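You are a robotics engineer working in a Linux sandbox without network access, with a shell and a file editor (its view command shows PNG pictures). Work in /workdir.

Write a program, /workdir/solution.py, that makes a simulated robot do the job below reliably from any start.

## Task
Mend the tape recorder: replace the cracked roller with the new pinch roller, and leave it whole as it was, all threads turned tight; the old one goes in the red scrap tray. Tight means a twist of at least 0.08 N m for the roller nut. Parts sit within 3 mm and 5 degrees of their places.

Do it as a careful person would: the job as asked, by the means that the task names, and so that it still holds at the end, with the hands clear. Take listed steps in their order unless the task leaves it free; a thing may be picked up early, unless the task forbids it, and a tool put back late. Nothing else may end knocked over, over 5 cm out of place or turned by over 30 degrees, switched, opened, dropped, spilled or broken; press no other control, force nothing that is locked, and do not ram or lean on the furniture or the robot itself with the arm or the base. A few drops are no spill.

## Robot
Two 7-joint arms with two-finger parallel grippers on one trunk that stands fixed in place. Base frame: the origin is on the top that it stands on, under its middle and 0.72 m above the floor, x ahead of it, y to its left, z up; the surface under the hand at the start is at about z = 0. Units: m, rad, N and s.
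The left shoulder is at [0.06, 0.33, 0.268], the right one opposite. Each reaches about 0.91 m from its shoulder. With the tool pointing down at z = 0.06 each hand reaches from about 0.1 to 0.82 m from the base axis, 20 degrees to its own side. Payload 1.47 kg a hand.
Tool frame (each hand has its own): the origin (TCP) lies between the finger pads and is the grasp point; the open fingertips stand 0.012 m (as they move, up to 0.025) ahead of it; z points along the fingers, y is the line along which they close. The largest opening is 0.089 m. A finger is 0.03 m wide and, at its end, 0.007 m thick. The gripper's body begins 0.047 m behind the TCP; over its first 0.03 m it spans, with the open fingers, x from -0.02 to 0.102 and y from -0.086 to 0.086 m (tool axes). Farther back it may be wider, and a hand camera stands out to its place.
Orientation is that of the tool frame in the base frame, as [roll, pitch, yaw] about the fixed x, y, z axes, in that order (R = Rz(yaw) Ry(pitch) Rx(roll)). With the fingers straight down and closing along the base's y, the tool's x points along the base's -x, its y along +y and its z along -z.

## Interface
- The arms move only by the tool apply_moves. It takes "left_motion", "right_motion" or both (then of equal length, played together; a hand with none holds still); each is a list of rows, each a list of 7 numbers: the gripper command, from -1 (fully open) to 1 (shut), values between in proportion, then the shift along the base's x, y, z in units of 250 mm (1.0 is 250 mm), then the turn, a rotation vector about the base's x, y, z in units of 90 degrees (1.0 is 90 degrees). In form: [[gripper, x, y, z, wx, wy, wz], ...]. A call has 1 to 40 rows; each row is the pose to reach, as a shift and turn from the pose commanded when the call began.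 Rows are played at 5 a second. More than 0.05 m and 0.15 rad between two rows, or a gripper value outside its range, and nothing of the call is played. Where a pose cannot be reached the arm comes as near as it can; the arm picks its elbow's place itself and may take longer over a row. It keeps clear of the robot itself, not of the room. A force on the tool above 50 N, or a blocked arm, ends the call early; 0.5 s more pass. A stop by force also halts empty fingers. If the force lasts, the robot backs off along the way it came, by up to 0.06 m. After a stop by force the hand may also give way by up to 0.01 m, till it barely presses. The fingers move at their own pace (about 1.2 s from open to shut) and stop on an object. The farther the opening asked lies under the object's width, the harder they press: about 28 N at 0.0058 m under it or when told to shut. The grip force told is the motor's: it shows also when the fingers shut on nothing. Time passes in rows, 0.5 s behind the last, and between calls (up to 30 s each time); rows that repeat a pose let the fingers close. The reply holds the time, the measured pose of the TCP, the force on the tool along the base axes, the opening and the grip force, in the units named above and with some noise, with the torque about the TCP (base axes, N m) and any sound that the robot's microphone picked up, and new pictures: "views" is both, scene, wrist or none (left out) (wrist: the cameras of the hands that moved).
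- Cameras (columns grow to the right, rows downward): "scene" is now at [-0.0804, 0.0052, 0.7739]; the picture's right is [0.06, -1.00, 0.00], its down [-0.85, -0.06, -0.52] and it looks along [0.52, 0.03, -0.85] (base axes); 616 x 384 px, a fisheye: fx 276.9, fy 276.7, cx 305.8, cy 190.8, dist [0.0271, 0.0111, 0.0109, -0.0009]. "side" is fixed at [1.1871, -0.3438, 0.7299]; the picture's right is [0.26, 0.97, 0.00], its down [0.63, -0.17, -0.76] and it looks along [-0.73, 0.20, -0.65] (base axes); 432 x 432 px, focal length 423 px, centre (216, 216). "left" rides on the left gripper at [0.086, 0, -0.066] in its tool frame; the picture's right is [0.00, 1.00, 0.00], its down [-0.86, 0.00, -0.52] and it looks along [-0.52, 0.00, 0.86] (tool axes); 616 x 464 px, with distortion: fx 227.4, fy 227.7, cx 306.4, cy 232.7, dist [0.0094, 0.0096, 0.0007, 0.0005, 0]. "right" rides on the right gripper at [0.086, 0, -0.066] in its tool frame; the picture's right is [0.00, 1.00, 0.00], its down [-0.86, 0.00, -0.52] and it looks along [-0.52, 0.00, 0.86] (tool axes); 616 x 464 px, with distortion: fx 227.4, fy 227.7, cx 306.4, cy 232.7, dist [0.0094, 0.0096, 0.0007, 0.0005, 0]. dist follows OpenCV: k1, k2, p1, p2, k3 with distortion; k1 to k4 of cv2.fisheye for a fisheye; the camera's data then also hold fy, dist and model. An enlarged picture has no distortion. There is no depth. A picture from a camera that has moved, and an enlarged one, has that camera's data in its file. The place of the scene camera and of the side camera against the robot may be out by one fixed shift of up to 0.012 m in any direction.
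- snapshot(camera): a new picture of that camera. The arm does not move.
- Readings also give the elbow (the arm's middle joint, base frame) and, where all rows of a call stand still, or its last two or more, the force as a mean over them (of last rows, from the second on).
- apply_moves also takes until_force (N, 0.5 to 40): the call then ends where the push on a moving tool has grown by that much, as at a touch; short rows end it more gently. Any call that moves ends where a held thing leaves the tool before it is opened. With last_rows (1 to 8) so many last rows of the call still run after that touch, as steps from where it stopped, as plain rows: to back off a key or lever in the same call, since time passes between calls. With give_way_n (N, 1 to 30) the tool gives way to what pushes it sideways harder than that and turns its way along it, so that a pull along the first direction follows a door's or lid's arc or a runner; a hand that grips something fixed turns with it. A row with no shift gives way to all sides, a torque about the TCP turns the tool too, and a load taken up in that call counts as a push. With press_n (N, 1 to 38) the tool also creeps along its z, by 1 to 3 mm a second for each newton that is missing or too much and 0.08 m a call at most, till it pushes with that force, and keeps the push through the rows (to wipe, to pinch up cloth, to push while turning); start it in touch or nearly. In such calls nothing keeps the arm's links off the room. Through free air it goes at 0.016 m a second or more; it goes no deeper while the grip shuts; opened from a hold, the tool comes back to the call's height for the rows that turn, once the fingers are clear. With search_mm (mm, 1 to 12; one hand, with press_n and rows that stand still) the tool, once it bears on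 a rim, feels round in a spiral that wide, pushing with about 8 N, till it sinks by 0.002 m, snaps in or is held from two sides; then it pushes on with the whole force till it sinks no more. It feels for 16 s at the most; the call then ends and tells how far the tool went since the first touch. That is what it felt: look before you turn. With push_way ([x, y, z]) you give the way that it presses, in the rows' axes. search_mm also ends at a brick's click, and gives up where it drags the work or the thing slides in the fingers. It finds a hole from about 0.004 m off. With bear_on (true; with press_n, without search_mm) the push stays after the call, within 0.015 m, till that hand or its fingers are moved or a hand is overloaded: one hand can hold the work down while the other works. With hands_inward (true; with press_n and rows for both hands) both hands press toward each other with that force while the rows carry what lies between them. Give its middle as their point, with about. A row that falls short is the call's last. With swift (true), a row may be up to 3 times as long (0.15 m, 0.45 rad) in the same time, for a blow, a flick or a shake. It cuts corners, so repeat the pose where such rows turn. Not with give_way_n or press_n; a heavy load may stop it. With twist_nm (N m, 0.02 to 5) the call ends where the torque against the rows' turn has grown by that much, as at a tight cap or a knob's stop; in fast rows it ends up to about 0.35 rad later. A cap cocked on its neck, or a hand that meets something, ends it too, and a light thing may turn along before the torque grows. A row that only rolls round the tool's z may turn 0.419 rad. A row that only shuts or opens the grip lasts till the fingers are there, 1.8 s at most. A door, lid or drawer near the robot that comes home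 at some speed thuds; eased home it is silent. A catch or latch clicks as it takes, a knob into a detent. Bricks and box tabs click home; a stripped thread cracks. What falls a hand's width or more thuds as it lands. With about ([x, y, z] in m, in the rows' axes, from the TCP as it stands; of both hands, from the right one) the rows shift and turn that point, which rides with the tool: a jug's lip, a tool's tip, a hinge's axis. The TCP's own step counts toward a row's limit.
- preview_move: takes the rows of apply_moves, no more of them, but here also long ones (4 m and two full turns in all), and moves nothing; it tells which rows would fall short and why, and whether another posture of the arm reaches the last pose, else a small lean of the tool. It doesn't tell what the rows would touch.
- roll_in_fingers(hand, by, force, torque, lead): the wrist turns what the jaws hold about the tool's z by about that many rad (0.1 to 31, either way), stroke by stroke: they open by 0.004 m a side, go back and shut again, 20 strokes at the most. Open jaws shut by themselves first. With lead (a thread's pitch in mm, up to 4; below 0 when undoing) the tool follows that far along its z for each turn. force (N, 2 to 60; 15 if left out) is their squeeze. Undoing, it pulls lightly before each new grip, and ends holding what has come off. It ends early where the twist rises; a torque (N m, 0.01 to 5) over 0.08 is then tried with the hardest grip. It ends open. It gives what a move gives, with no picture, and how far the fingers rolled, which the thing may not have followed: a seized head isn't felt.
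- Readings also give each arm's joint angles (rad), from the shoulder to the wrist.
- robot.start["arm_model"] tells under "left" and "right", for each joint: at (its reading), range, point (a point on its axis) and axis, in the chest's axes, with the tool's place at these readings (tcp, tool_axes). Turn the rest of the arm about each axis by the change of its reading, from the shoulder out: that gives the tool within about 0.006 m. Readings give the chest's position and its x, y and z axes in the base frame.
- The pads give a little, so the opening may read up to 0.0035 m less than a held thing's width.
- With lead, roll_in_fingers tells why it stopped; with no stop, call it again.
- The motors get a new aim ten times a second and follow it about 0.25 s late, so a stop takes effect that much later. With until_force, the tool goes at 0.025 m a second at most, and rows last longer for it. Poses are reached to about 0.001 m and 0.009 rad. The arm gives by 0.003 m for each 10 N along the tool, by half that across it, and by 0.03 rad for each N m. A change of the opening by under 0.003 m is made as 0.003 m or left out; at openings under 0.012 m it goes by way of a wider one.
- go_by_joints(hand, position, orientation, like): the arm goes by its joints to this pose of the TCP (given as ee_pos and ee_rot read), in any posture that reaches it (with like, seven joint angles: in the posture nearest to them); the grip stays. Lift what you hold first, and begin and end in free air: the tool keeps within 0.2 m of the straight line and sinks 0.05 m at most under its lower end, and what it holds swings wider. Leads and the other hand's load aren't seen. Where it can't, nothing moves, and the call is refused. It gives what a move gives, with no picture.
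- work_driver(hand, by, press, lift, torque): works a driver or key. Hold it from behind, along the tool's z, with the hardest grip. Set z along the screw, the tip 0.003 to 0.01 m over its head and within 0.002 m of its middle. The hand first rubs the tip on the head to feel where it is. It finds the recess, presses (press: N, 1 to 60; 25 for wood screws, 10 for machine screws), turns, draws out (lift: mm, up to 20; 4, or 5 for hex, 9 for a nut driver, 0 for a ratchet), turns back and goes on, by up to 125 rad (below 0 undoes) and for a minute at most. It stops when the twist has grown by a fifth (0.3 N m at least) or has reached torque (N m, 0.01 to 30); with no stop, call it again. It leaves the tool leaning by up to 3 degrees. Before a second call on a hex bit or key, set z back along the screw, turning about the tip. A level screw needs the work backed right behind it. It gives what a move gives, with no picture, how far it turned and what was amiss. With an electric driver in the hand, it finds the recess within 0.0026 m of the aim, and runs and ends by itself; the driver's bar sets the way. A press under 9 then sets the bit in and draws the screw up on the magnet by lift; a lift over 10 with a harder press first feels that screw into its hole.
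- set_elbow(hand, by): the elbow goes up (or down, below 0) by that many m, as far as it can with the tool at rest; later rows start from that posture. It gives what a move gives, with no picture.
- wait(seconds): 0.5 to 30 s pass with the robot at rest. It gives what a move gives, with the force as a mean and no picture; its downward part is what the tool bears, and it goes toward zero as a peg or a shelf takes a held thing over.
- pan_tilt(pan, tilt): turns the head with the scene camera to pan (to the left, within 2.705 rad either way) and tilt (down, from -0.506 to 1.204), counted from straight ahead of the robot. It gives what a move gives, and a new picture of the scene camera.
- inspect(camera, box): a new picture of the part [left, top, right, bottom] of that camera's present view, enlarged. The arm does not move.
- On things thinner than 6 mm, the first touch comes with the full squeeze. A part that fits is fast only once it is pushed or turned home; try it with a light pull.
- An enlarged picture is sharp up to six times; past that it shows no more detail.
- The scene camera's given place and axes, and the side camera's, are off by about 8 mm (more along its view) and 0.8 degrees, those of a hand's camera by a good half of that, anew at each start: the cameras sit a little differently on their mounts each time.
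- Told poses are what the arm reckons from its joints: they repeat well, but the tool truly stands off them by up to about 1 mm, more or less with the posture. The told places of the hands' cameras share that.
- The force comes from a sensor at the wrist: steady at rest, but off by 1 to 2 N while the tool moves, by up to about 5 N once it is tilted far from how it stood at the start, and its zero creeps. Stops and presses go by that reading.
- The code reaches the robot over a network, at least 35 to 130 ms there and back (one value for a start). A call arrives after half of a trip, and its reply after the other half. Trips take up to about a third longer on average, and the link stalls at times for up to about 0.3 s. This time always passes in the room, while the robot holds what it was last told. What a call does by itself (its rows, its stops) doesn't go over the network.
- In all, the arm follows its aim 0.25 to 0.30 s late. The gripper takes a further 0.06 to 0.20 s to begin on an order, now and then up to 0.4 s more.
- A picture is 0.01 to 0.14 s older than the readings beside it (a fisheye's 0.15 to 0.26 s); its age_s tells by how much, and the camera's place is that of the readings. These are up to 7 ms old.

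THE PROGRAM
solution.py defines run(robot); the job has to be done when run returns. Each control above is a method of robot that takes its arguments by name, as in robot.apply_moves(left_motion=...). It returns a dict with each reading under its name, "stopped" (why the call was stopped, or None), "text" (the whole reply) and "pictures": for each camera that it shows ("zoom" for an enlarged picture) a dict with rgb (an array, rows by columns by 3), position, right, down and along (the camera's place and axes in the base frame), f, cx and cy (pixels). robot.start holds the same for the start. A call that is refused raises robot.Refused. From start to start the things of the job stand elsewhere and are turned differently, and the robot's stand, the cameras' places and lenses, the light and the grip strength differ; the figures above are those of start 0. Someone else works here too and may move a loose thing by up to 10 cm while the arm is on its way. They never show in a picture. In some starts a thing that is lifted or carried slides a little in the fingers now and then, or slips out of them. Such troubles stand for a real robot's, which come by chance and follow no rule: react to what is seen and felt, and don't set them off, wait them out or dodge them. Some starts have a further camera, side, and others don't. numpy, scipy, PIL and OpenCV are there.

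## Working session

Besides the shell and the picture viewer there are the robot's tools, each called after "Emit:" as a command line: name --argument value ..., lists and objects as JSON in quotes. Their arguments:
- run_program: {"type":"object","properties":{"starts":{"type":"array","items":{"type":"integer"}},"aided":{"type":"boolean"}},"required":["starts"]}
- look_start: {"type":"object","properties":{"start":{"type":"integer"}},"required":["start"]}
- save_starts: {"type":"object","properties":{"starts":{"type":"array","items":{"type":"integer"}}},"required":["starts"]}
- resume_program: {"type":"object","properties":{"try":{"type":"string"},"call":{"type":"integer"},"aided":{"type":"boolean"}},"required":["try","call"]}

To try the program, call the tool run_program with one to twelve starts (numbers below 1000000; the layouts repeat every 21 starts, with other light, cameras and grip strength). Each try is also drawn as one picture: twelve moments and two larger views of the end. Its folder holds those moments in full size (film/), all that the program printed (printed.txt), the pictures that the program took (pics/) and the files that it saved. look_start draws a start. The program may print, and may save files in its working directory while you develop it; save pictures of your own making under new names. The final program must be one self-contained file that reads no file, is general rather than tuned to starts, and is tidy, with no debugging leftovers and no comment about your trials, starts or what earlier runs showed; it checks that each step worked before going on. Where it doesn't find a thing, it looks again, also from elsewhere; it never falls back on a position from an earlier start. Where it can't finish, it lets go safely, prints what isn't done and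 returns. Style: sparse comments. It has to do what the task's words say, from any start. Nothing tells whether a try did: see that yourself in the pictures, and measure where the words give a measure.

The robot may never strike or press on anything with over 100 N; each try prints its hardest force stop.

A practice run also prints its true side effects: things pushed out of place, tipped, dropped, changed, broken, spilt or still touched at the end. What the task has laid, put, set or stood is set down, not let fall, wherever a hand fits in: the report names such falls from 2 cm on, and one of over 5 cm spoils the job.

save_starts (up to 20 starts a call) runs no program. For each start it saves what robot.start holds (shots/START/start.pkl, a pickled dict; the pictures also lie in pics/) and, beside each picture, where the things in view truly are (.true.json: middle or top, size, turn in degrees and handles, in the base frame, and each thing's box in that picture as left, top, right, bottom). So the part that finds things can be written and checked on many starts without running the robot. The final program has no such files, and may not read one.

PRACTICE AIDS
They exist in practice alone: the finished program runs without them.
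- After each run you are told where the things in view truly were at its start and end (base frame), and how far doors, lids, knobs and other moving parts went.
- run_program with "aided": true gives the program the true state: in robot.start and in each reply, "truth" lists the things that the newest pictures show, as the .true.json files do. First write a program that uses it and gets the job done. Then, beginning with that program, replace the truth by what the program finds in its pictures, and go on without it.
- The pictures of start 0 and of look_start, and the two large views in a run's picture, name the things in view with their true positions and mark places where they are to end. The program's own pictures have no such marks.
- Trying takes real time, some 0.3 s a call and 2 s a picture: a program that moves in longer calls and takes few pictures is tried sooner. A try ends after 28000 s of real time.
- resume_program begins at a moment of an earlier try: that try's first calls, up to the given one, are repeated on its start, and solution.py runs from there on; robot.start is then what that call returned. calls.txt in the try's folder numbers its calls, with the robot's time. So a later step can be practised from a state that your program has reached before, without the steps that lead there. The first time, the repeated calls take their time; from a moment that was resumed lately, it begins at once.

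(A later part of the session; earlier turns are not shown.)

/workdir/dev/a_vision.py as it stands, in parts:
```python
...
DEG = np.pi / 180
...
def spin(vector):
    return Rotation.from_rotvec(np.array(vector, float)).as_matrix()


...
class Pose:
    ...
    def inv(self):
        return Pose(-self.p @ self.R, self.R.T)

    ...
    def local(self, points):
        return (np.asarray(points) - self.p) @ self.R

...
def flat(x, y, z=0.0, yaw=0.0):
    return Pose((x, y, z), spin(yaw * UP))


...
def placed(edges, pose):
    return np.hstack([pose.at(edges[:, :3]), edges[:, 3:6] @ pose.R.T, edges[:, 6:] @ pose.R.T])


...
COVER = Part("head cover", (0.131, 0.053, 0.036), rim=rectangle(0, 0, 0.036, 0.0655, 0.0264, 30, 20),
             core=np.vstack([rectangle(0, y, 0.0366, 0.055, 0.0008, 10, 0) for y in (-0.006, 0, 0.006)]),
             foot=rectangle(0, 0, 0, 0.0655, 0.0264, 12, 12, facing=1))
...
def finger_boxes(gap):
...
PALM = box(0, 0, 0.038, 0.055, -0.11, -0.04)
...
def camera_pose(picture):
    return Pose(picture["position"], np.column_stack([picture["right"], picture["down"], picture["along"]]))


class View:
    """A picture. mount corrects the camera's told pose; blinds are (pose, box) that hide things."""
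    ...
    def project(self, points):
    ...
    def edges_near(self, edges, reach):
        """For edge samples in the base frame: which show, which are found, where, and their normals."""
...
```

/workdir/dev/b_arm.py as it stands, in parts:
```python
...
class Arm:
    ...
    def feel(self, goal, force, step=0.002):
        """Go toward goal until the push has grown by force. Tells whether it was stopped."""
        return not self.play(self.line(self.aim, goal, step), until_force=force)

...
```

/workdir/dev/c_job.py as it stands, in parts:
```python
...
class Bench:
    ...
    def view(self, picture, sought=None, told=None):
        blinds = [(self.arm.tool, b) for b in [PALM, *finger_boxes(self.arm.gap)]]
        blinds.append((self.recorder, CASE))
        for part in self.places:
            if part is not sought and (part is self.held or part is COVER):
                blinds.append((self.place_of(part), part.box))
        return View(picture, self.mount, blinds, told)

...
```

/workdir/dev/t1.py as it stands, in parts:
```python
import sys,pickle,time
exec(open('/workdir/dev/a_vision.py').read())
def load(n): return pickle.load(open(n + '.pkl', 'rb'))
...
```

```bash
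cd /workdir; cut -c1-250 runs/019_start1/printed.txt | sed -n 5,215p | sed 's/ appl / /; s/until_force/uf/; s/array//g'
```

```text
    sweep [(0.69, [0.442, 0.132, 0.0])]
   #6 t=19.4 9  p=[  0.1 -29.9 250.1] F=[0.0, -0.2, 0.0] Mz=0.0 gap=0.089 j7=-0.035 
    sweep [(0.59, [-0.023, -0.001, 0.0])]
  #7 track [463.5 132.5  -4.9] 174.76 [0.89, 0.9]
   #8 t=24.6 17  p=[ -0.3 -30.5 219.8] F=[0.0, 0.2, -0.1] Mz=0.0 gap=0.089 j7=-2.094 
  #9 track [468.4 135.4  -5. ] 174.86 [0.91, 0.86]
   #10 t=27.9 13  p=[ -0.1 -29.9 169.8] F=[-0.1, -0.2, -0.3] Mz=0.0 gap=0.089 j7=-0.7 
  #11 track [465.  134.3  -4.5] 174.73 [0.87, 0.7]
   #12 t=31.0 12  p=[  0.  -29.7 220. ] F=[0.1, 0.0, -0.1] Mz=0.0 gap=0.089 j7=0.681 
  #13 track [464.8 130.5  -4.1] 174.84 [0.97, 0.87]
   #14 t=34.1 12  p=[ -0.  -30.2 170.2] F=[0.1, 0.1, 0.0] Mz=0.0 gap=0.089 j7=2.087 
  #15 track [467.8 130.1  -4.8] 174.71 [0.9, 0.86]
  survey left [466.8 132.5   0. ] 174.68 mount [ 0.8  0.9 -5.5] [ 2.1 -4.7 -0.9]
done: find the tape recorder
   #16 t=39.0 20  p=[240.3   0.  210.1] F=[0.3, -0.1, -0.3] Mz=0.0 gap=0.089 j7=-0.021 
    sweep [(0.85, [0.244, -0.038, 0.008]), (0.61, [0.23, -0.144, 0.008]), (0.6, [0.274, 0.065, 0.008])]
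  #18 confirm scrap tray guess [243.8 -37.8   8. ] -> [243.6 -38.5  10.2] tilt 0.0 yaw -180.0 [(1.0, 0.91), (1.0, 0.91), (1.0, 0.91), (1.0, 0.91), 0.35]  [(([245.7, -41.9,  19. ]), 0)]
   #19 t=42.0 9  p=[  0.  -58.5 179.7] F=[0.0, -0.1, 0.0] Mz=0.0 gap=0.089 j7=0.009 
  #20 confirm head cover guess [  0. -58.  83.] -> [  0.1 -57.8  82.6] tilt 0.6 yaw 0.3 [(1.0, 0.93), (1.0, 1.0), (1.0, 0.94), (1.0, 1.0)]  [(([  0.2, -58.7, 101. ]), 0)]
  plan head cover p=[  0.1 -57.8 121.2] yaw_r=-180 wrist=14 tilt=0 crowd=0.00 extra=None cpu=0.0
   #21 t=44.0 4  p=[ -0.1 -57.3 162.8] F=[0.2, -0.3, 0.0] Mz=0.0 gap=0.0707 j7=0.244 
   #22 t=45.0 2  p=[  0.2 -57.6 157.6] F=[0.3, -0.1, -0.2] Mz=0.0 gap=0.0707 j7=0.243 
  #23 confirm head cover guess [  0.1 -57.8  82.6] -> [  0.2 -57.3  82.7] tilt 1.1 yaw 0.1 [(1.0, 0.89), (1.0, 0.82), (1.0, 0.89), (1.0, 0.82)]  [(([  0.2, -58.7, 101. ]), 0)]
   #24 t=46.2 2  p=[  0.2 -57.6 157.5] F=[0.0, -0.2, 0.0] Mz=0.0 gap=0.0707 j7=0.241 
   #25 t=48.8 10 {'uf': 5} p=[ -0.2 -57.3 120.6] F=[0.0, 0.1, 0.1] Mz=0.01 gap=0.0707 j7=0.23 
   #26 t=50.6 3  p=[ -0.  -58.3 121.1] F=[-0.5, 2.5, 0.7] Mz=-0.01 gap=0.0531 j7=0.232 
   #27 t=53.0 9  p=[  0.4 -57.3 151.7] F=[0.2, -0.1, -0.7] Mz=0.0 gap=0.0531 j7=0.243 ['heard: pop']
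  plan head cover p=[244.7  74.   46.4] yaw_r=180 wrist=53 tilt=0 crowd=0.07 extra=0.0 cpu=0.0
   #28 t=55.5 9  p=[245.1  74.2 171.3] F=[0.2, -0.2, -0.6] Mz=0.0 gap=0.0531 j7=0.817 
   #29 t=56.9 4  p=[244.8  73.9  76.8] F=[0.2, 0.1, -0.5] Mz=0.01 gap=0.0531 j7=0.826 
  #30 confirm head cover guess [245.1  74.8  38.4] -> [240.9  74.6  37.9] tilt 0.5 yaw 0.0 [(0.61, 0.87), (0.8, 0.98), (0.58, 0.95), (0.8, 0.9)] grip [ 4.   0.9 38.8] [-0.6  0.5  0. ] [(([245. ,  73.6,  57. ]), 0)]
   #31 t=58.0 2  p=[248.6  74.4  72.1] F=[0.2, 0.0, -0.5] Mz=0.0 gap=0.0531 j7=0.834 
   #32 t=62.5 25 {'uf': 3} p=[247.6  74.4  46.7] F=[-0.1, -0.1, 0.0] Mz=-0.01 gap=0.0531 j7=0.846 
   #33 t=64.1 3  p=[248.5  74.6  46.5] F=[0.1, 0.0, 0.0] Mz=0.0 gap=0.071 j7=0.85 
   #34 t=65.7 5  p=[248.3  74.6  91.6] F=[0.3, 0.1, -0.3] Mz=0.0 gap=0.071 j7=0.824 
  #35 confirm head cover guess [244.   74.9   7.8] -> [249.3  74.9   7.6] tilt 0.4 yaw 0.1 [(1.0, 1.0), (1.0, 0.95), (1.0, 0.8), (1.0, 0.9)]  [(([249. ,  73.9,  26. ]), 0)]
done: take the head cover off
   #36 t=68.5 10  p=[ 36.2 -62.6 180.1] F=[0.1, -0.2, -0.3] Mz=0.01 gap=0.071 j7=0.033 
  #37 track [466.7 133.   -0.1] 174.68 [0.8, 0.85]
  #38 confirm roller nut guess [ 36. -62. 102.] -> [ 36.6 -61.9 101.7] tilt 0.6 yaw 0.0 [(1.0, 0.97), (1.0, 1.0), (1.0, 0.98), (1.0, 1.0)]  [(([ 36.6, -61.9, 108.1]), 0)]
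  plan roller nut p=[ 36.6 -61.9 129.6] yaw_r=105 wrist=-61 tilt=0 crowd=0.01 extra=None cpu=0.1
   #39 t=72.0 10  p=[ 36.9 -61.9 164.8] F=[0.2, 0.2, 0.0] Mz=0.01 gap=0.0352 j7=-1.019 
  #40 confirm roller nut guess [ 36.6 -61.9 101.7] -> [ 36.4 -62.6 101.5] tilt 0.4 yaw -174.7 [(1.0, 0.81), (1.0, 0.82), (1.0, 0.8), (1.0, 0.79)]  [(([ 36.6, -61.9, 108.1]), 0)]
   #41 t=73.1 2  p=[ 36.8 -61.9 164.9] F=[-0.3, 0.1, 0.0] Mz=0.01 gap=0.0352 j7=-1.018 
   #42 t=75.5 9 {'uf': 5} p=[ 37.  -62.4 129.5] F=[0.3, -0.1, -0.1] Mz=0.0 gap=0.0352 j7=-1.035 
   #43 t=149.5 roll  {'by': -31, 'lead': -0.8, 'force': 30} p=[ 35.9 -61.9 132. ] F=[0.2, 0.3, -0.2] Mz=0.0 gap=0.0323 j7=2.571 ['fingers rolled: -16.249', 'strokes: 7']
  #44 confirm roller nut guess [ 36.4 -62.6 101.5] -> [ 35.5 -61.4 104. ] tilt 0.5 yaw -174.7 [(1.0, 0.98), (1.0, 1.0), (1.0, 0.39), (1.0, 0.14)]  [(([ 36.6, -61.9, 110.1]), 0)]
   #45 t=150.6 2  p=[ 35.9 -61.8 131.9] F=[0.2, 0.1, -0.3] Mz=0.0 gap=0.0323 j7=2.583 
   #46 t=225.0 roll  {'by': -31, 'lead': -0.8, 'force': 30} p=[ 36.  -62.3 133.7] F=[0.0, 0.1, -0.6] Mz=0.0 gap=0.0323 j7=2.735 ['fingers rolled: -15.882', 'strokes: 6']
  #47 confirm roller nut guess [ 35.5 -61.4 104. ] -> [ 35.4 -61.7 105.8] tilt 0.6 yaw -174.7 [(1.0, 1.0), (1.0, 1.0), (1.0, 1.0), (1.0, 1.0)]  [(([ 36.6, -61.9, 112.1]), 0)]
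   #48 t=226.1 2  p=[ 35.3 -61.4 133.7] F=[-0.3, -0.1, -0.5] Mz=0.0 gap=0.0323 j7=2.74 
   #49 t=257.2 roll  {'by': -31, 'lead': -0.8, 'force': 30} p=[ 35.  -61.8 138.5] F=[-0.5, 0.1, -0.8] Mz=0.01 gap=0.0211 j7=2.733 ['fingers rolled: -6.283', 'strokes: 3', 'stopped: it has come off its thread and is still held']
  #50 confirm roller nut guess [ 35.5 -61.2 110.5] -> [ 34.6 -61.1 111.8] tilt 0.6 yaw -174.7 [(0.94, 0.97), (1.0, 1.0), (0.94, 0.97), (1.0, 1.0)] grip [-0.8 -0.2 26.8] [-0.3 -0.7  0. ] [(([ 35.6, -62. , 118.1]), 0)]
   #51 t=260.6 13 {'uf': 8} p=[ 35.5 -61.6 150.8] F=[-0.1, 0.2, -0.9] Mz=0.0 gap=0.0211 j7=2.726 
  plan roller nut p=[105.3 -39.5 111.3] yaw_r=94 wrist=-65 tilt=1 crowd=0.58 extra=0.0 cpu=0.1
   #52 t=265.3 20  p=[ 81.6 -47.1 162.7] F=[-0.1, 0.3, -0.8] Mz=0.01 gap=0.0211 j7=0.183 
   #53 t=268.1 11  p=[105.4 -39.4 163. ] F=[0.0, -0.1, -0.8] Mz=0.01 gap=0.0211 j7=-1.11 
   #54 t=269.1 2  p=[104.9 -39.6 141.8] F=[-0.1, 0.3, -0.6] Mz=0.0 gap=0.0211 j7=-1.108 
  #55 confirm roller nut guess [104.6 -40.1 115.1] -> [104.7 -39.1 114.6] tilt 0.2 yaw -44.8 [(1.0, 0.86), (1.0, 0.89), (1.0, 0.89), (1.0, 0.93)] grip [ 0.2  0.  27.2] [-0.3 -0.6  0. ] [(([104.7, -38.5, 121.1]), 1)]
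   #56 t=270.2 2  p=[105.1 -40.6 136.3] F=[-0.1, 0.3, -0.5] Mz=0.01 gap=0.0211 j7=-1.11 
   #57 t=274.8 25 {'uf': 3} p=[104.9 -40.4 110.1] F=[-0.3, 0.0, 0.0] Mz=0.01 gap=0.0211 j7=-1.115 
   #58 t=276.4 3  p=[104.9 -40.4 110. ] F=[-0.4, 0.0, -0.4] Mz=0.01 gap=0.0346 j7=-1.115 
   #59 t=278.0 5  p=[105.4 -40.6 155. ] F=[-0.1, 0.1, -0.4] Mz=0.01 gap=0.0346 j7=-1.11 
  #60 confirm roller nut guess [104.7 -39.9  82.9] -> [104.7 -40.   82.6] tilt 0.6 yaw -44.7 [(1.0, 0.81), (1.0, 1.0), (1.0, 0.84), (1.0, 1.0)]  [(([104.8, -39.5,  89.1]), 0)]
done: take the roller nut off
   #61 t=280.6 9  p=[243.9 -39.2 179.6] F=[0.1, 0.0, -0.3] Mz=0.01 gap=0.0346 j7=-0.164 
  #62 confirm scrap tray guess [243.6 -38.5  10.2] -> [243.3 -41.3  10.4] tilt 0.0 yaw 179.9 [(1.0, 0.93), (1.0, 0.93), (1.0, 0.89), (1.0, 0.89), 0.36]  [(([245.6, -41.4,  19.1]), 0)]
   #63 t=282.9 8  p=[ 35.4 -61.7 180.1] F=[0.0, 0.1, -0.4] Mz=0.01 gap=0.0346 j7=-0.028 
  #64 confirm cracked roller guess [ 36. -62.  89.] -> [ 36.  -61.5  89.7] tilt 0.2 yaw -174.7 [(1.0, 0.88), (1.0, 0.7), (1.0, 0.88), (1.0, 0.69), 0.33]  [(([ 36.6, -61.9,  95.1]), 0)]
  plan cracked roller p=[ 36.  -61.5 117.4] yaw_r=110 wrist=-56 tilt=0 crowd=0.04 extra=None cpu=0.1
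   #65 t=285.7 9  p=[ 35.9 -61.4 163.6] F=[0.1, 0.1, -0.4] Mz=0.02 gap=0.0416 j7=-0.983 
   #66 t=286.7 2  p=[ 36.7 -61.3 153.1] F=[-0.1, 0.1, -0.5] Mz=0.01 gap=0.0416 j7=-0.981 
  #67 confirm cracked roller guess [ 36.  -61.5  89.7] -> [ 36.1 -61.7  89.6] tilt 0.1 yaw -174.7 [(1.0, 0.85), (1.0, 0.77), (1.0, 0.85), (1.0, 0.77), 0.35]  [(([ 36.6, -61.9,  95.1]), 0)]
   #68 t=287.9 2  p=[ 36.7 -61.4 153.2] F=[-0.1, 0.2, -0.3] Mz=0.01 gap=0.0416 j7=-0.981 
   #69 t=290.3 9 {'uf': 5} p=[ 36.  -62.1 116.9] F=[-0.2, 0.2, -0.2] Mz=0.01 gap=0.0416 j7=-0.977 
   #70 t=292.1 3  p=[ 36.  -62.1 117. ] F=[-0.2, 0.0, -0.1] Mz=0.01 gap=0.0275 j7=-0.979 
   #71 t=294.5 9  p=[ 36.2 -62.1 147.6] F=[-0.1, 0.3, -1.0] Mz=0.01 gap=0.0275 j7=-0.983 
   #72 t=296.7 8  p=[242.9 -41.6 169.4] F=[0.1, 0.1, -0.7] Mz=0.01 gap=0.0275 j7=-0.223 
  #73 confirm scrap tray guess [243.3 -41.3  10.4] -> [243.4 -41.3  10.3] tilt 0.0 yaw 179.9 [(1.0, 0.97), (1.0, 0.97), (1.0, 0.97), (1.0, 0.97), 0.38]  [(([245.6, -41.4,  19.1]), 0)]
  plan cracked roller p=[243.2 -41.6  41.7] yaw_r=90 wrist=-57 tilt=0 crowd=0.58 extra=0.0 cpu=0.1
   #74 t=299.5 10  p=[243.4 -41.6 163.6] F=[-0.2, 0.0, -0.5] Mz=0.0 gap=0.0275 j7=-1.035 
   #75 t=300.9 4  p=[243.7 -42.   71.7] F=[-0.2, -0.2, -0.9] Mz=0.01 gap=0.0275 j7=-1.038 
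  #76 confirm cracked roller guess [243.8 -41.7  44.3] -> [243.8 -41.8  44.1] tilt 0.7 yaw 164.8 [(0.93, 0.75), (1.0, 1.0), (0.9, 0.8), (1.0, 1.0), 0.4] grip [ 0.2  0.2 27.6] [-0.8  0.1  0. ] [(([243.7, -42.6,  50.1]), 1)]
   #77 t=302.1 2  p=[243.8 -41.4  66.8] F=[0.0, -0.1, -0.4] Mz=0.01 gap=0.0275 j7=-1.025 
   #78 t=306.7 25 {'uf': 3} p=[243.3 -40.9  39.9] F=[0.1, 0.0, -0.3] Mz=0.01 gap=0.0275 j7=-1.023 
   #79 t=308.3 3  p=[243.3 -40.9  39.9] F=[0.0, 0.2, -0.6] Mz=0.01 gap=0.0403 j7=-1.023 
   #80 t=309.9 5  p=[243.7 -41.4  84.7] F=[0.2, 0.0, -0.7] Mz=0.0 gap=0.0403 j7=-1.025 
  #81 confirm cracked roller guess [243.  -40.7  12.3] -> [243.1 -40.8  12.7] tilt 0.0 yaw -174.7 [(1.0, 0.92), (1.0, 1.0), (1.0, 0.9), (1.0, 1.0), 0.37]  [(([243.6, -41.6,  18.1]), 0)]
  #82 confirm scrap tray guess [243.4 -41.3  10.3] -> [244.2 -40.6   9.9] tilt 0.0 yaw -180.0 [(0.84, 0.91), (0.84, 0.91), (0.83, 0.95), (0.83, 0.95), 0.44]  [(([245.6, -41.4,  19.1]), 0)]
  #83 confirm cracked roller guess [243.1 -40.8  12.7] -> [243.1 -40.9  12.6] tilt 0.1 yaw -174.7 [(1.0, 0.93), (1.0, 1.0), (1.0, 0.93), (1.0, 1.0), 0.37]  [(([243.6, -41.6,  18.1]), 0)]
done: put the cracked roller in the scrap tray
   #84 t=313.9 15  p=[-220.1  -40.7  209. ] F=[0.0, 0.1, -0.8] Mz=0.01 gap=0.0403 j7=-0.024 
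    sweep [(0.65, [-0.215, -0.059, 0.008]), (0.26, [-0.203, -0.056, 0.008]), (0.22, [-0.355, -0.288, 0.008])]
    sweep [(0.46, [-0.123, -0.085, 0.087]), (0.39, [-0.019, -0.047, 0.087])]
    sweep [(0.41, [-0.138, -0.078, 0.102]), (0.37, [-0.079, -0.094, 0.102])]
  #86 confirm new roller guess [-215.3  -59.4    8.1] -> [-214.7  -58.2    8.1] tilt 0.2 yaw -174.7 [(1.0, 0.98), (1.0, 1.0), (1.0, 0.98), (1.0, 1.0), -0.02]  [(([-214.7,  -59.2,   14.1]), 0)]
  plan new roller p=[-214.7  -58.2   35.8] yaw_r=170 wrist=-1 tilt=0 crowd=0.48 extra=None cpu=0.3
   #87 t=316.4 4  p=[-214.3  -58.1  164. ] F=[-0.1, -0.2, -0.4] Mz=0.01 gap=0.0403 j7=-0.04 
   #88 t=317.8 4  p=[-214.7  -57.8   72.2] F=[0.3, -0.1, -0.4] Mz=0.01 gap=0.0403 j7=-0.044 
  #89 confirm new roller guess [-214.7  -58.2    8.1] -> [-214.8  -58.5    8.5] tilt 0.1 yaw -174.7 [(1.0, 0.97), (1.0, 1.0), (1.0, 0.97), (1.0, 1.0), -0.01]  [(([-214.7,  -59.2,   14.1]), 0)]
   #90 t=318.9 2  p=[-214.7  -57.8   72.5] F=[-0.4, 0.0, -0.3] Mz=0.02 gap=0.0403 j7=-0.044 
   #91 t=321.5 10 {'uf': 5} p=[-215.2  -57.9   37.4] F=[-0.3, 0.1, -0.6] Mz=0.01 gap=0.0403 j7=-0.038 
   #92 t=323.3 3  p=[-215.2  -58.8   37.1] F=[0.2, -0.1, -0.2] Mz=0.01 gap=0.0275 j7=-0.038 
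   #93 t=325.7 9  p=[-215.1  -58.5   66.7] F=[0.1, -0.1, -1.0] Mz=0.01 gap=0.0275 j7=-0.037 
  plan new roller p=[ 35.6 -61.8 117.7] yaw_r=105 wrist=-61 tilt=0 crowd=0.03 extra=None cpu=0.1
   #94 t=329.0 13  p=[ 35.2 -61.8 163.4] F=[0.0, -0.2, -0.7] Mz=0.01 gap=0.0275 j7=-1.079 
   #95 t=330.0 2  p=[ 35.9 -61.5 151.1] F=[0.0, 0.1, -0.7] Mz=0.01 gap=0.0275 j7=-1.072 
  #96 confirm new roller guess [ 36.1 -61.8 122.5] -> [ 35.9 -61.4 122.7] tilt 0.3 yaw -174.7 [(0.93, 0.86), (1.0, 1.0), (0.92, 0.85), (1.0, 1.0), 0.04] grip [ 0.   0.3 28.5] [-0.2 -0.   0. ] [(([ 35.6, -62. , 128.1]), 0)]
  #97 track [466.8 132.6   0. ] 174.71 [0.63, 0.94]
  #98 confirm new roller guess [ 35.9 -61.7 122.5] -> [ 36.  -61.8 122.5] tilt 0.3 yaw -174.7 [(0.93, 0.88), (1.0, 1.0), (0.93, 0.88), (1.0, 1.0), 0.03] grip [-0.1  0.3 28.5] [-0.2 -0.   0. ] [(([ 35.7, -62.3, 128. ]), 0)]
   #99 t=331.4 2  p=[ 36.1 -61.9 145.6] F=[0.1, -0.1, -0.5] Mz=0.01 gap=0.0275 j7=-1.07 
   #100 t=336.8 24 {'uf': 8} p=[ 35.5 -62.2 135.3] F=[-1.2, 0.2, 2.1] Mz=0.01 gap=0.0275 j7=-1.07 
   #101 t=338.2 21 {'uf': 6} p=[ 35.7 -62.2 134.9] F=[-0.6, -0.1, -0.8] Mz=0.01 gap=0.0275 j7=-1.07 
   #102 t=339.8 3  p=[ 35.7 -62.2 134.9] F=[0.0, 0.0, -0.5] Mz=0.01 gap=0.0416 j7=-1.07 
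   #103 t=341.4 5  p=[ 35.7 -62.  180.5] F=[-0.4, -0.2, -0.8] Mz=0.01 gap=0.0416 j7=-1.075 
  #104 confirm new roller guess [ 35.7 -62.2 106.4] -> [ 35.7 -62.3  89.2] tilt 0.1 yaw -174.7 [(1.0, 0.92), (1.0, 0.78), (1.0, 0.15), (1.0, 0.05), -0.03]  [(([ 35.7, -62.3,  95. ]), 0)]
done: fit the new roller
  #105 confirm roller nut guess [104.7 -40.   82.6] -> [105.3 -40.   82.3] tilt 0.6 yaw -174.7 [(1.0, 0.89), (1.0, 1.0), (1.0, 0.88), (1.0, 1.0)]  [(([104.9, -39.9,  89. ]), 0)]
  plan roller nut p=[105.3 -40.  110.2] yaw_r=103 wrist=-57 tilt=0 crowd=0.68 extra=None cpu=0.5
   #106 t=344.2 4  p=[105.1 -39.7 163.3] F=[0.1, -0.1, -0.5] Mz=0.02 gap=0.0346 j7=-1.042 
   #107 t=345.2 2  p=[105.9 -39.7 145.8] F=[-0.1, 0.0, -0.6] Mz=0.02 gap=0.0346 j7=-1.04 
  #108 confirm roller nut guess [105.3 -40.   82.3] -> [105.  -40.4  82.5] tilt 0.5 yaw -174.7 [(1.0, 0.89), (1.0, 1.0), (1.0, 0.89), (1.0, 1.0)]  [(([104.9, -39.9,  89. ]), 0)]
   #109 t=346.3 2  p=[104.9 -40.1 146.9] F=[-0.2, 0.0, -0.6] Mz=0.01 gap=0.0346 j7=-1.031 
   #110 t=348.9 10 {'uf': 5} p=[105.  -40.3 110.3] F=[0.0, -0.2, -0.4] Mz=0.02 gap=0.0346 j7=-1.026 
   #111 t=350.7 3  p=[105.2 -40.3 110.2] F=[-0.3, 0.1, -0.4] Mz=0.02 gap=0.0218 j7=-1.026 
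   #112 t=353.1 9  p=[105.4 -40.5 140.4] F=[0.0, -0.1, -1.4] Mz=0.01 gap=0.0218 j7=-1.031 
  plan roller nut p=[ 36.1 -62.  129.6] yaw_r=98 wrist=-68 tilt=0 crowd=0.38 extra=None cpu=0.1
   #113 t=354.7 4  p=[ 35.9 -62.6 163. ] F=[-0.3, 0.0, -1.1] Mz=0.01 gap=0.0218 j7=-1.199 
   #114 t=355.7 2  p=[ 36.7 -62.1 150. ] F=[0.0, -0.2, -0.6] Mz=0.02 gap=0.0218 j7=-1.197 
  #115 confirm roller nut guess [ 36.6 -62.1 122.3] -> [ 36.7 -62.3 122.5] tilt 0.4 yaw -174.7 [(1.0, 0.94), (1.0, 1.0), (1.0, 0.92), (1.0, 1.0)] grip [-0.1 -0.2 27.5] [ 0.3 -0.2  0. ] [(([ 36.7, -62.2, 129. ]), 0)]
  #116 track [467.2 132.7  -0.2] 174.71 [0.63, 0.92]
  #117 confirm roller nut guess [ 37.1 -62.2 122.7] -> [ 37.1 -62.3 122.7] tilt 0.3 yaw -174.7 [(1.0, 0.94), (1.0, 1.0), (1.0, 0.94), (1.0, 1.0)] grip [-0.2 -0.2 27.5] [ 0.3 -0.2  0. ] [(([ 37. , -62.2, 129.2]), 0)]
   #118 t=357.1 2  p=[ 35.3 -62.  144.6] F=[-0.1, -0.1, -0.9] Mz=0.02 gap=0.0218 j7=-1.197 
   #119 t=360.9 24 {'uf': 8} p=[ 36.  -62.4 140.4] F=[-0.9, -0.1, 0.2] Mz=0.02 gap=0.0218 j7=-1.208 
   #120 t=361.9 2  p=[ 35.9 -61.4 149.6] F=[-0.1, -0.3, -0.9] Mz=0.01 gap=0.0218 j7=-1.196 
  #121 track [466.9 132.4  -0.1] 174.68 [0.62, 0.93]
  #122 confirm roller nut guess [ 35.6 -61.8 122. ] -> [ 35.9 -61.4 122.1] tilt 0.4 yaw -174.7 [(1.0, 0.92), (1.0, 1.0), (1.0, 0.92), (1.0, 1.0)] grip [ 0.2  0.3 27.4] [ 0.2 -0.4  0. ] [(([ 35.7, -61.5, 128.1]), 0)]
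   #123 t=363.1 2  p=[ 36.1 -62.4 144. ] F=[-0.1, -0.3, -0.7] Mz=0.01 gap=0.0218 j7=-1.208 
   #124 t=368.1 23 {'uf': 8} p=[ 36.3 -63.1 134.2] F=[0.6, 0.1, -0.1] Mz=0.02 gap=0.0218 j7=-1.206 
   #125 t=369.7 3  p=[ 36.2 -62.1 134.1] F=[-0.1, -0.3, -0.3] Mz=0.02 gap=0.0349 j7=-1.204 
  #126 confirm roller nut guess [ 36.6 -62.6 106.8] -> [ 36.3 -62.8 106.6] tilt 0.3 yaw -174.7 [(1.0, 0.8), (1.0, 1.0), (1.0, 0.8), (1.0, 1.0)]  [(([ 36.8, -62.4, 113.1]), 0)]
   #127 t=370.8 2  p=[ 35.2 -61.9 135.1] F=[0.0, -0.1, -0.7] Mz=0.01 gap=0.0349 j7=-1.19 
   #128 t=431.8 roll  {'by': 31, 'lead': 0.8, 'force': 20, 'torque': 0.12} p=[ 36.4 -63.  132.8] F=[-0.3, 0.0, -0.8] Mz=0.01 gap=0.0326 j7=-2.609 ['fingers rolled: 17.104', 'strokes: 6']
  #129 confirm roller nut guess [ 36.3 -62.8 106.6] -> [ 35.7 -62.4 104.6] tilt 0.5 yaw -174.7 [(1.0, 0.98), (1.0, 1.0), (1.0, 0.97), (1.0, 1.0)]  [(([ 36.8, -62.4, 110.1]), 0)]
   #130 t=432.9 2  p=[ 35.  -62.9 133.1] F=[-0.4, -0.1, -0.5] Mz=0.01 gap=0.0326 j7=-2.601 
   #131 t=492.8 roll  {'by': 31, 'lead': 0.8, 'force': 20, 'torque': 0.12} p=[ 36.5 -62.7 131.3] F=[0.2, -0.3, -0.8] Mz=0.01 gap=0.0323 j7=-2.599 ['fingers rolled: 15.708', 'strokes: 6']
  #132 confirm roller nut guess [ 35.7 -62.4 104.6] -> [ 35.3 -62.5 102.5] tilt 0.6 yaw -174.7 [(1.0, 0.97), (1.0, 1.0), (1.0, 0.98), (1.0, 0.93)]  [(([ 36.8, -62.4, 108.1]), 0)]
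   #133 t=494.1 2  p=[ 35.4 -62.8 130.3] F=[0.2, -0.5, -0.9] Mz=0.01 gap=0.0323 j7=-2.604 
   #134 t=528.4 roll  {'by': 31, 'lead': 0.8, 'force': 20, 'torque': 0.12} p=[ 36.2 -62.5 129. ] F=[0.0, -0.2, -0.5] Mz=0.01 gap=0.0323 j7=-0.244 ['fingers rolled: 4.503', 'strokes: 4', 'stopped: the twist at the wrist rose to the torque asked for']
  #135 confirm roller nut guess [ 35.3 -62.5 102.5] -> [ 36.6 -62.6 101.9] tilt 0.4 yaw 0.0 [(1.0, 0.89), (1.0, 1.0), (1.0, 0.92), (1.0, 1.0)]  [(([ 36.8, -62.4, 108.1]), 0)]
   #136 t=529.6 2  p=[ 36.4 -62.5 130. ] F=[0.0, -0.4, -0.5] Mz=0.01 gap=0.0323 j7=-0.246 
   #137 t=530.6 2  p=[ 36.5 -62.5 129.9] F=[0.1, -0.3, -0.6] Mz=0.01 gap=0.0323 j7=-0.246 
   #138 t=532.4 3  p=[ 36.4 -62.5 129.9] F=[0.1, -0.2, -0.4] Mz=0.01 gap=0.0211 j7=-0.246 
   #139 t=533.4 2  p=[ 36.4 -62.5 129.9] F=[0.1, -0.3, -0.4] Mz=0.15 gap=0.0211 j7=-0.251 
   #140 t=535.0 3  p=[ 36.4 -62.5 129.9] F=[0.1, -0.5, -0.6] Mz=0.0 gap=0.0346 j7=-0.251 
   #141 t=536.4 4  p=[ 36.7 -62.8 170.1] F=[0.3, -0.2, -0.9] Mz=0.0 gap=0.0346 j7=-0.26 
done: screw the roller nut tight
   #142 t=538.8 9  p=[249.6  74.1 179.5] F=[0.2, -0.4, -0.8] Mz=0.0 gap=0.0346 j7=-0.236 
  #143 confirm head cover guess [249.3  74.9   7.6] -> [249.1  73.8   7.2] tilt 1.0 yaw 0.2 [(1.0, 1.0), (1.0, 1.0), (1.0, 1.0), (1.0, 1.0)]  [(([249.1,  73.9,  26.1]), 0)]
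  plan head cover p=[249.1  73.8  45.8] yaw_r=-180 wrist=53 tilt=0 crowd=0.00 extra=None cpu=0.0
   #144 t=542.0 9  p=[249.5  73.5 162.4] F=[0.0, -0.5, -0.4] Mz=0.01 gap=0.0717 j7=0.585 
   #145 t=543.4 4  p=[249.4  74.3  82.5] F=[0.2, -0.1, -0.5] Mz=0.01 gap=0.0717 j7=0.609 
  #146 confirm head cover guess [249.1  73.8   7.2] -> [249.3  74.2   7.8] tilt 0.2 yaw 0.1 [(1.0, 1.0), (1.0, 0.92), (1.0, 1.0), (1.0, 0.92)]  [(([249.1,  73.9,  26.1]), 0)]
   #147 t=544.6 2  p=[248.3  73.9  82.3] F=[0.1, -0.1, -0.7] Mz=0.01 gap=0.0717 j7=0.599 
   #148 t=547.0 9 {'uf': 5} p=[249.1  74.7  46.7] F=[0.2, -0.2, -0.5] Mz=0.01 gap=0.0717 j7=0.646 
   #149 t=548.8 3  p=[249.1  74.8  46.9] F=[-0.2, -0.1, -0.3] Mz=0.01 gap=0.0528 j7=0.644 
   #150 t=551.2 9  p=[249.3  74.7  76.3] F=[0.2, -0.2, -1.0] Mz=0.0 gap=0.0528 j7=0.607 
  plan head cover p=[ -0.1 -57.5 122.1] yaw_r=180 wrist=13 tilt=0 crowd=0.00 extra=None cpu=0.0
   #151 t=554.2 12  p=[ -0.7 -57.7 172.1] F=[-0.1, -0.1, -0.7] Mz=0.01 gap=0.0528 j7=0.222 
   #152 t=555.2 2  p=[ -0.  -57.2 162.5] F=[0.0, -0.1, -0.6] Mz=0.01 gap=0.0528 j7=0.225 
  #153 confirm head cover guess [  0.1 -57.7 123.4] -> [  0.1 -57.  123. ] tilt 0.7 yaw 0.3 [(0.7, 0.71), (0.9, 0.98), (0.63, 0.95), (0.8, 1.0)] grip [-0.1  0.1 39.5] [ 0.2  0.8 -0. ] [(([  0.2, -57.8, 142.1]), 0)]
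  #154 track [466.7 132.7   0. ] 174.67 [0.37, 0.82]
   #155 t=556.5 2  p=[  0.2 -58.2 158.4] F=[0.2, -0.4, -0.8] Mz=0.01 gap=0.0528 j7=0.223 
   #156 t=562.5 26 {'uf': 4} p=[ -0.7 -58.8 123.5] F=[-0.3, -0.5, 0.4] Mz=0.0 gap=0.0528 j7=0.222 
   #157 t=563.7 3  p=[ -0.9 -58.6 123.3] F=[-2.4, 0.2, 4.0] Mz=0.01 gap=0.0528 j7=0.227 
   #158 t=564.9 3  p=[ -0.9 -58.6 123.2] F=[-3.8, 0.7, 5.9] Mz=0.01 gap=0.0528 j7=0.229 
   #159 t=566.1 3  p=[ -0.4 -58.  123. ] F=[-3.8, 0.8, 9.3] Mz=0.01 gap=0.0528 j7=0.234 
   #160 t=567.3 3  p=[ -0.5 -58.  122.9] F=[-4.8, 1.4, 11.4] Mz=0.01 gap=0.0528 j7=0.234 
   #161 t=568.5 3  p=[ -0.5 -58.1 122.8] F=[-4.4, 0.5, 14.3] Mz=0.02 gap=0.0528 j7=0.232 
   #162 t=569.7 3  p=[ -0.7 -58.2 122.6] F=[-6.0, 0.7, 18.3] Mz=0.02 gap=0.0528 j7=0.229 
   #163 t=570.9 3  p=[ -0.4 -58.2 121.8] F=[-7.7, 1.3, 21.3] Mz=0.03 gap=0.0528 j7=0.234 ['heard: snap']
   #164 t=572.5 5  p=[ -0.4 -58.1 121.8] F=[-0.9, 2.2, 0.6] Mz=-0.03 gap=0.0528 j7=0.234 
   #165 t=574.1 3  p=[ -0.4 -57.3 121.9] F=[0.5, -0.1, -0.4] Mz=0.01 gap=0.071 j7=0.234 
   #166 t=575.7 5  p=[ -0.6 -57.4 171.9] F=[0.3, -0.3, -0.6] Mz=0.0 gap=0.071 j7=0.209 
  #167 track [467.3 132.7   0.1] 174.65 [0.82, 0.86]
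  #168 confirm head cover guess [ -0.2 -57.9  82.3] -> [  0.5 -57.8  82.7] tilt 0.4 yaw 0.0 [(1.0, 0.97), (1.0, 1.0), (1.0, 0.97), (1.0, 1.0)]  [(([  0.8, -58.5, 100.9]), 0)]
done: press the head cover on
   #169 t=579.1 12  p=[ 130.4 -236.3  400.1] F=[0.6, 0.3, -0.6] Mz=0.01 gap=0.071 j7=0.016 
real 1066
```

View /workdir/runs/019_start1/film.png

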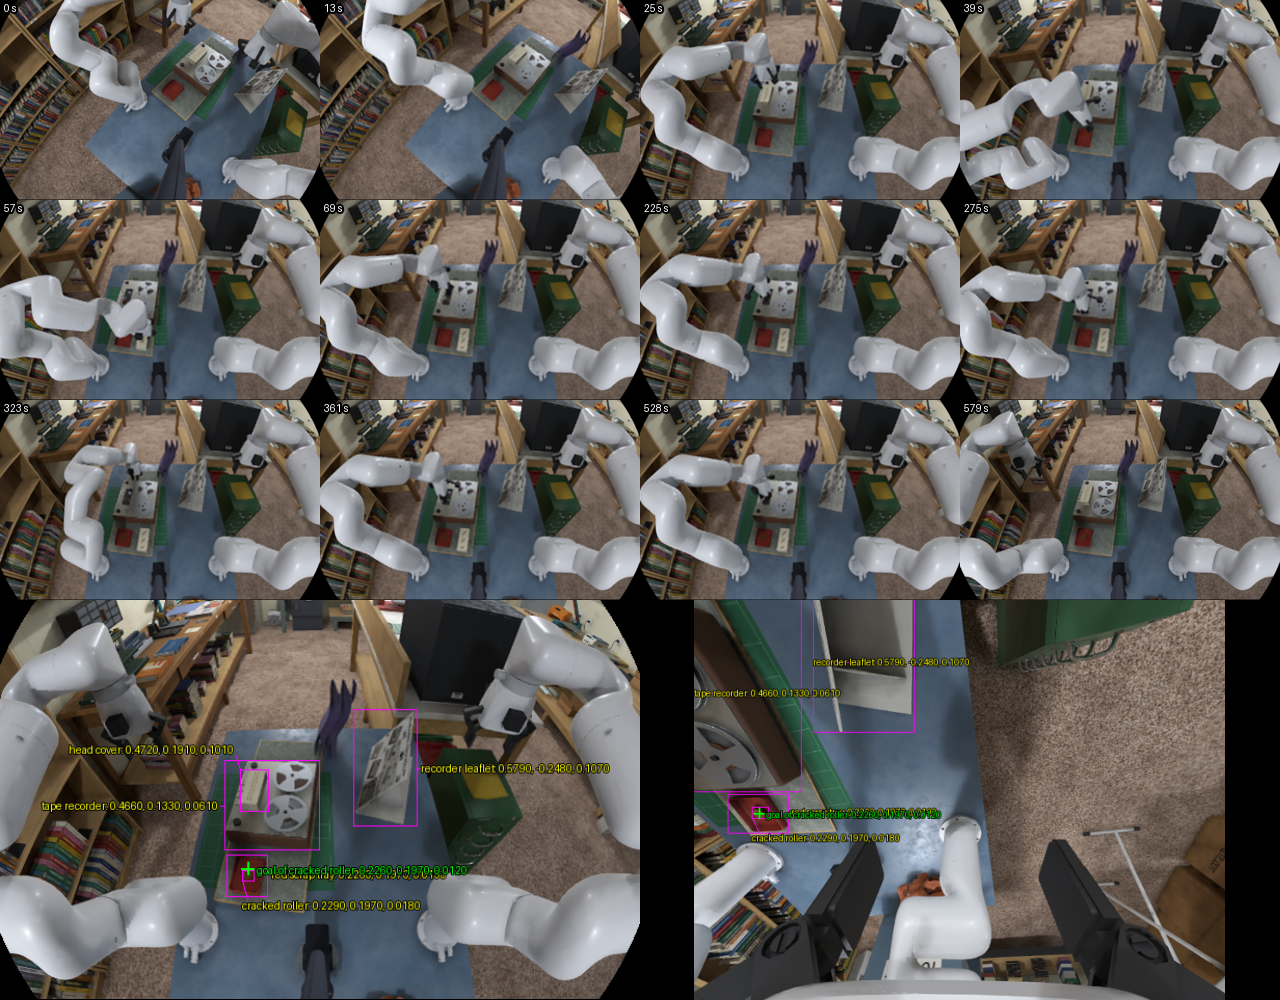

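```bash
cd /workdir; ls runs/019_start1/pics | head -30 | tr '\n' ' '; sed -n 28,32p runs/019_start1/calls.txt | cut -c1-200; cat runs/019_start1/pics/$(ls runs/019_start1/pics | grep left.json | tail -1)
```

```text
000_left.json 000_left.png 000_right.json 000_right.png 000_scene.json 000_scene.png 000_side.json 000_side.png 007_scene.json 007_scene.png 010_left.json 010_left.png 013_left.json 013_left.png 015_left.json 015_left.png 018_left.json 018_left.png 020_left.json 020_left.png 023_left.json 023_left.png 024_left.json 024_left.png 026_left.json 026_left.png 030_left.json 030_left.png 039_left.json 039_left.png 28 55.5 s apply_moves
29 56.9 s apply_moves
30 56.9 s snapshot
31 58.0 s apply_moves
32 62.5 s apply_moves
{"position": [0.5593, 0.181, 0.2367], "right": [-0.0995, -0.995, 0.0039], "down": [-0.8451, 0.0866, 0.5275], "along": [-0.5252, 0.0492, -0.8496], "f": 227.4, "cx": 306.4, "cy": 232.7, "fy": 227.7, "dist": [0.0094, 0.0096, 0.0007, 0.0005, 0], "model": "radial", "age_s": 0.052}
```

```bash
cd /workdir; cat > dev/off.py <<'E'
# offline helpers
import json,glob,os
exec(open('/workdir/dev/a_vision.py').read())
np.set_printoptions(precision=2,suppress=True,linewidth=200)
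def pic(path):
    d=json.load(open(path+'.json')); d['rgb']=cv2.imread(path+'.png')[...,::-1].copy(); return d
def draw(view,edges,name,scale=2,crop=None):
    im=cv2.resize(view.lens['rgb'][...,::-1].copy(),None,fx=scale,fy=scale,interpolation=cv2.INTER_CUBIC)
    shown,found,uv,n=view.edges_near(edges,2.5)
    pr=view.project(edges[:,:3])
    for s,f,a,b in zip(shown,found,pr,uv):
        ok=f and np.linalg.norm(a-b)<1.5
        cv2.circle(im,tuple(((a+0.5)*scale-0.5).round().astype(int).tolist()),1,(255,0,0) if not s else (0,255,0) if ok else (0,0,255),-1)
    if crop: im=im[crop[1]*scale:crop[3]*scale,crop[0]*scale:crop[2]*scale]
    if name: cv2.imwrite(name,im)
    return im
C=Pose((0.086,0,-0.066),np.column_stack([[0,1,0],[-0.856,0,-0.517],[-0.517,0,0.856]]))
E
ls runs/019_start1/pics | grep png | tr '\n' ' '; python3 - <<'E'
exec(open('/workdir/dev/off.py').read())
F=flat(0.4668,0.1325,0,174.68*DEG); M=Pose(np.array([.8,.9,-5.5])/1000,spin(np.array([.21,-.47,-.09])*DEG))
p=pic('/workdir/runs/019_start1/pics/039_left'); T=camera_pose(p)@C.inv(); print(F.local(T.p)*1000)
v=View(p,M,[(T,b) for b in [PALM,*finger_boxes(0.053)]])
a=draw(v,placed(COVER.edges,F@flat(.2409,.0746,.0379)),None,3,(200,130,420,420)); b=draw(v,placed(COVER.edges,F@flat(.245,.0742,.0384)),None,3,(200,130,420,420))
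cv2.imwrite('/tmp/v/a.png',np.hstack([a,b]))
E
```

```text
000_left.png 000_right.png 000_scene.png 000_side.png 007_scene.png 010_left.png 013_left.png 015_left.png 018_left.png 020_left.png 023_left.png 024_left.png 026_left.png 030_left.png 039_left.png 045_left.png 048_left.png 049_zoom.png 051_zoom.png 057_zoom.png 061_zoom.png 065_zoom.png 070_zoom.png 076_zoom.png 078_left.png 080_zoom.png 083_zoom.png 090_left.png 093_zoom.png 099_zoom.png 100_left.png 101_zoom.png 103_left.png 104_zoom.png 107_zoom.png 115_zoom.png 116_left.png 117_zoom.png 124_zoom.png 125_zoom.png 128_zoom.png 135_zoom.png 136_left.png 137_zoom.png 142_left.png 143_zoom.png 147_zoom.png 151_zoom.png 155_zoom.png 159_zoom.png 167_left.png 170_left.png 177_left.png 178_left.png 192_left.png 193_left.png [244.2   74.38  76.34]
```

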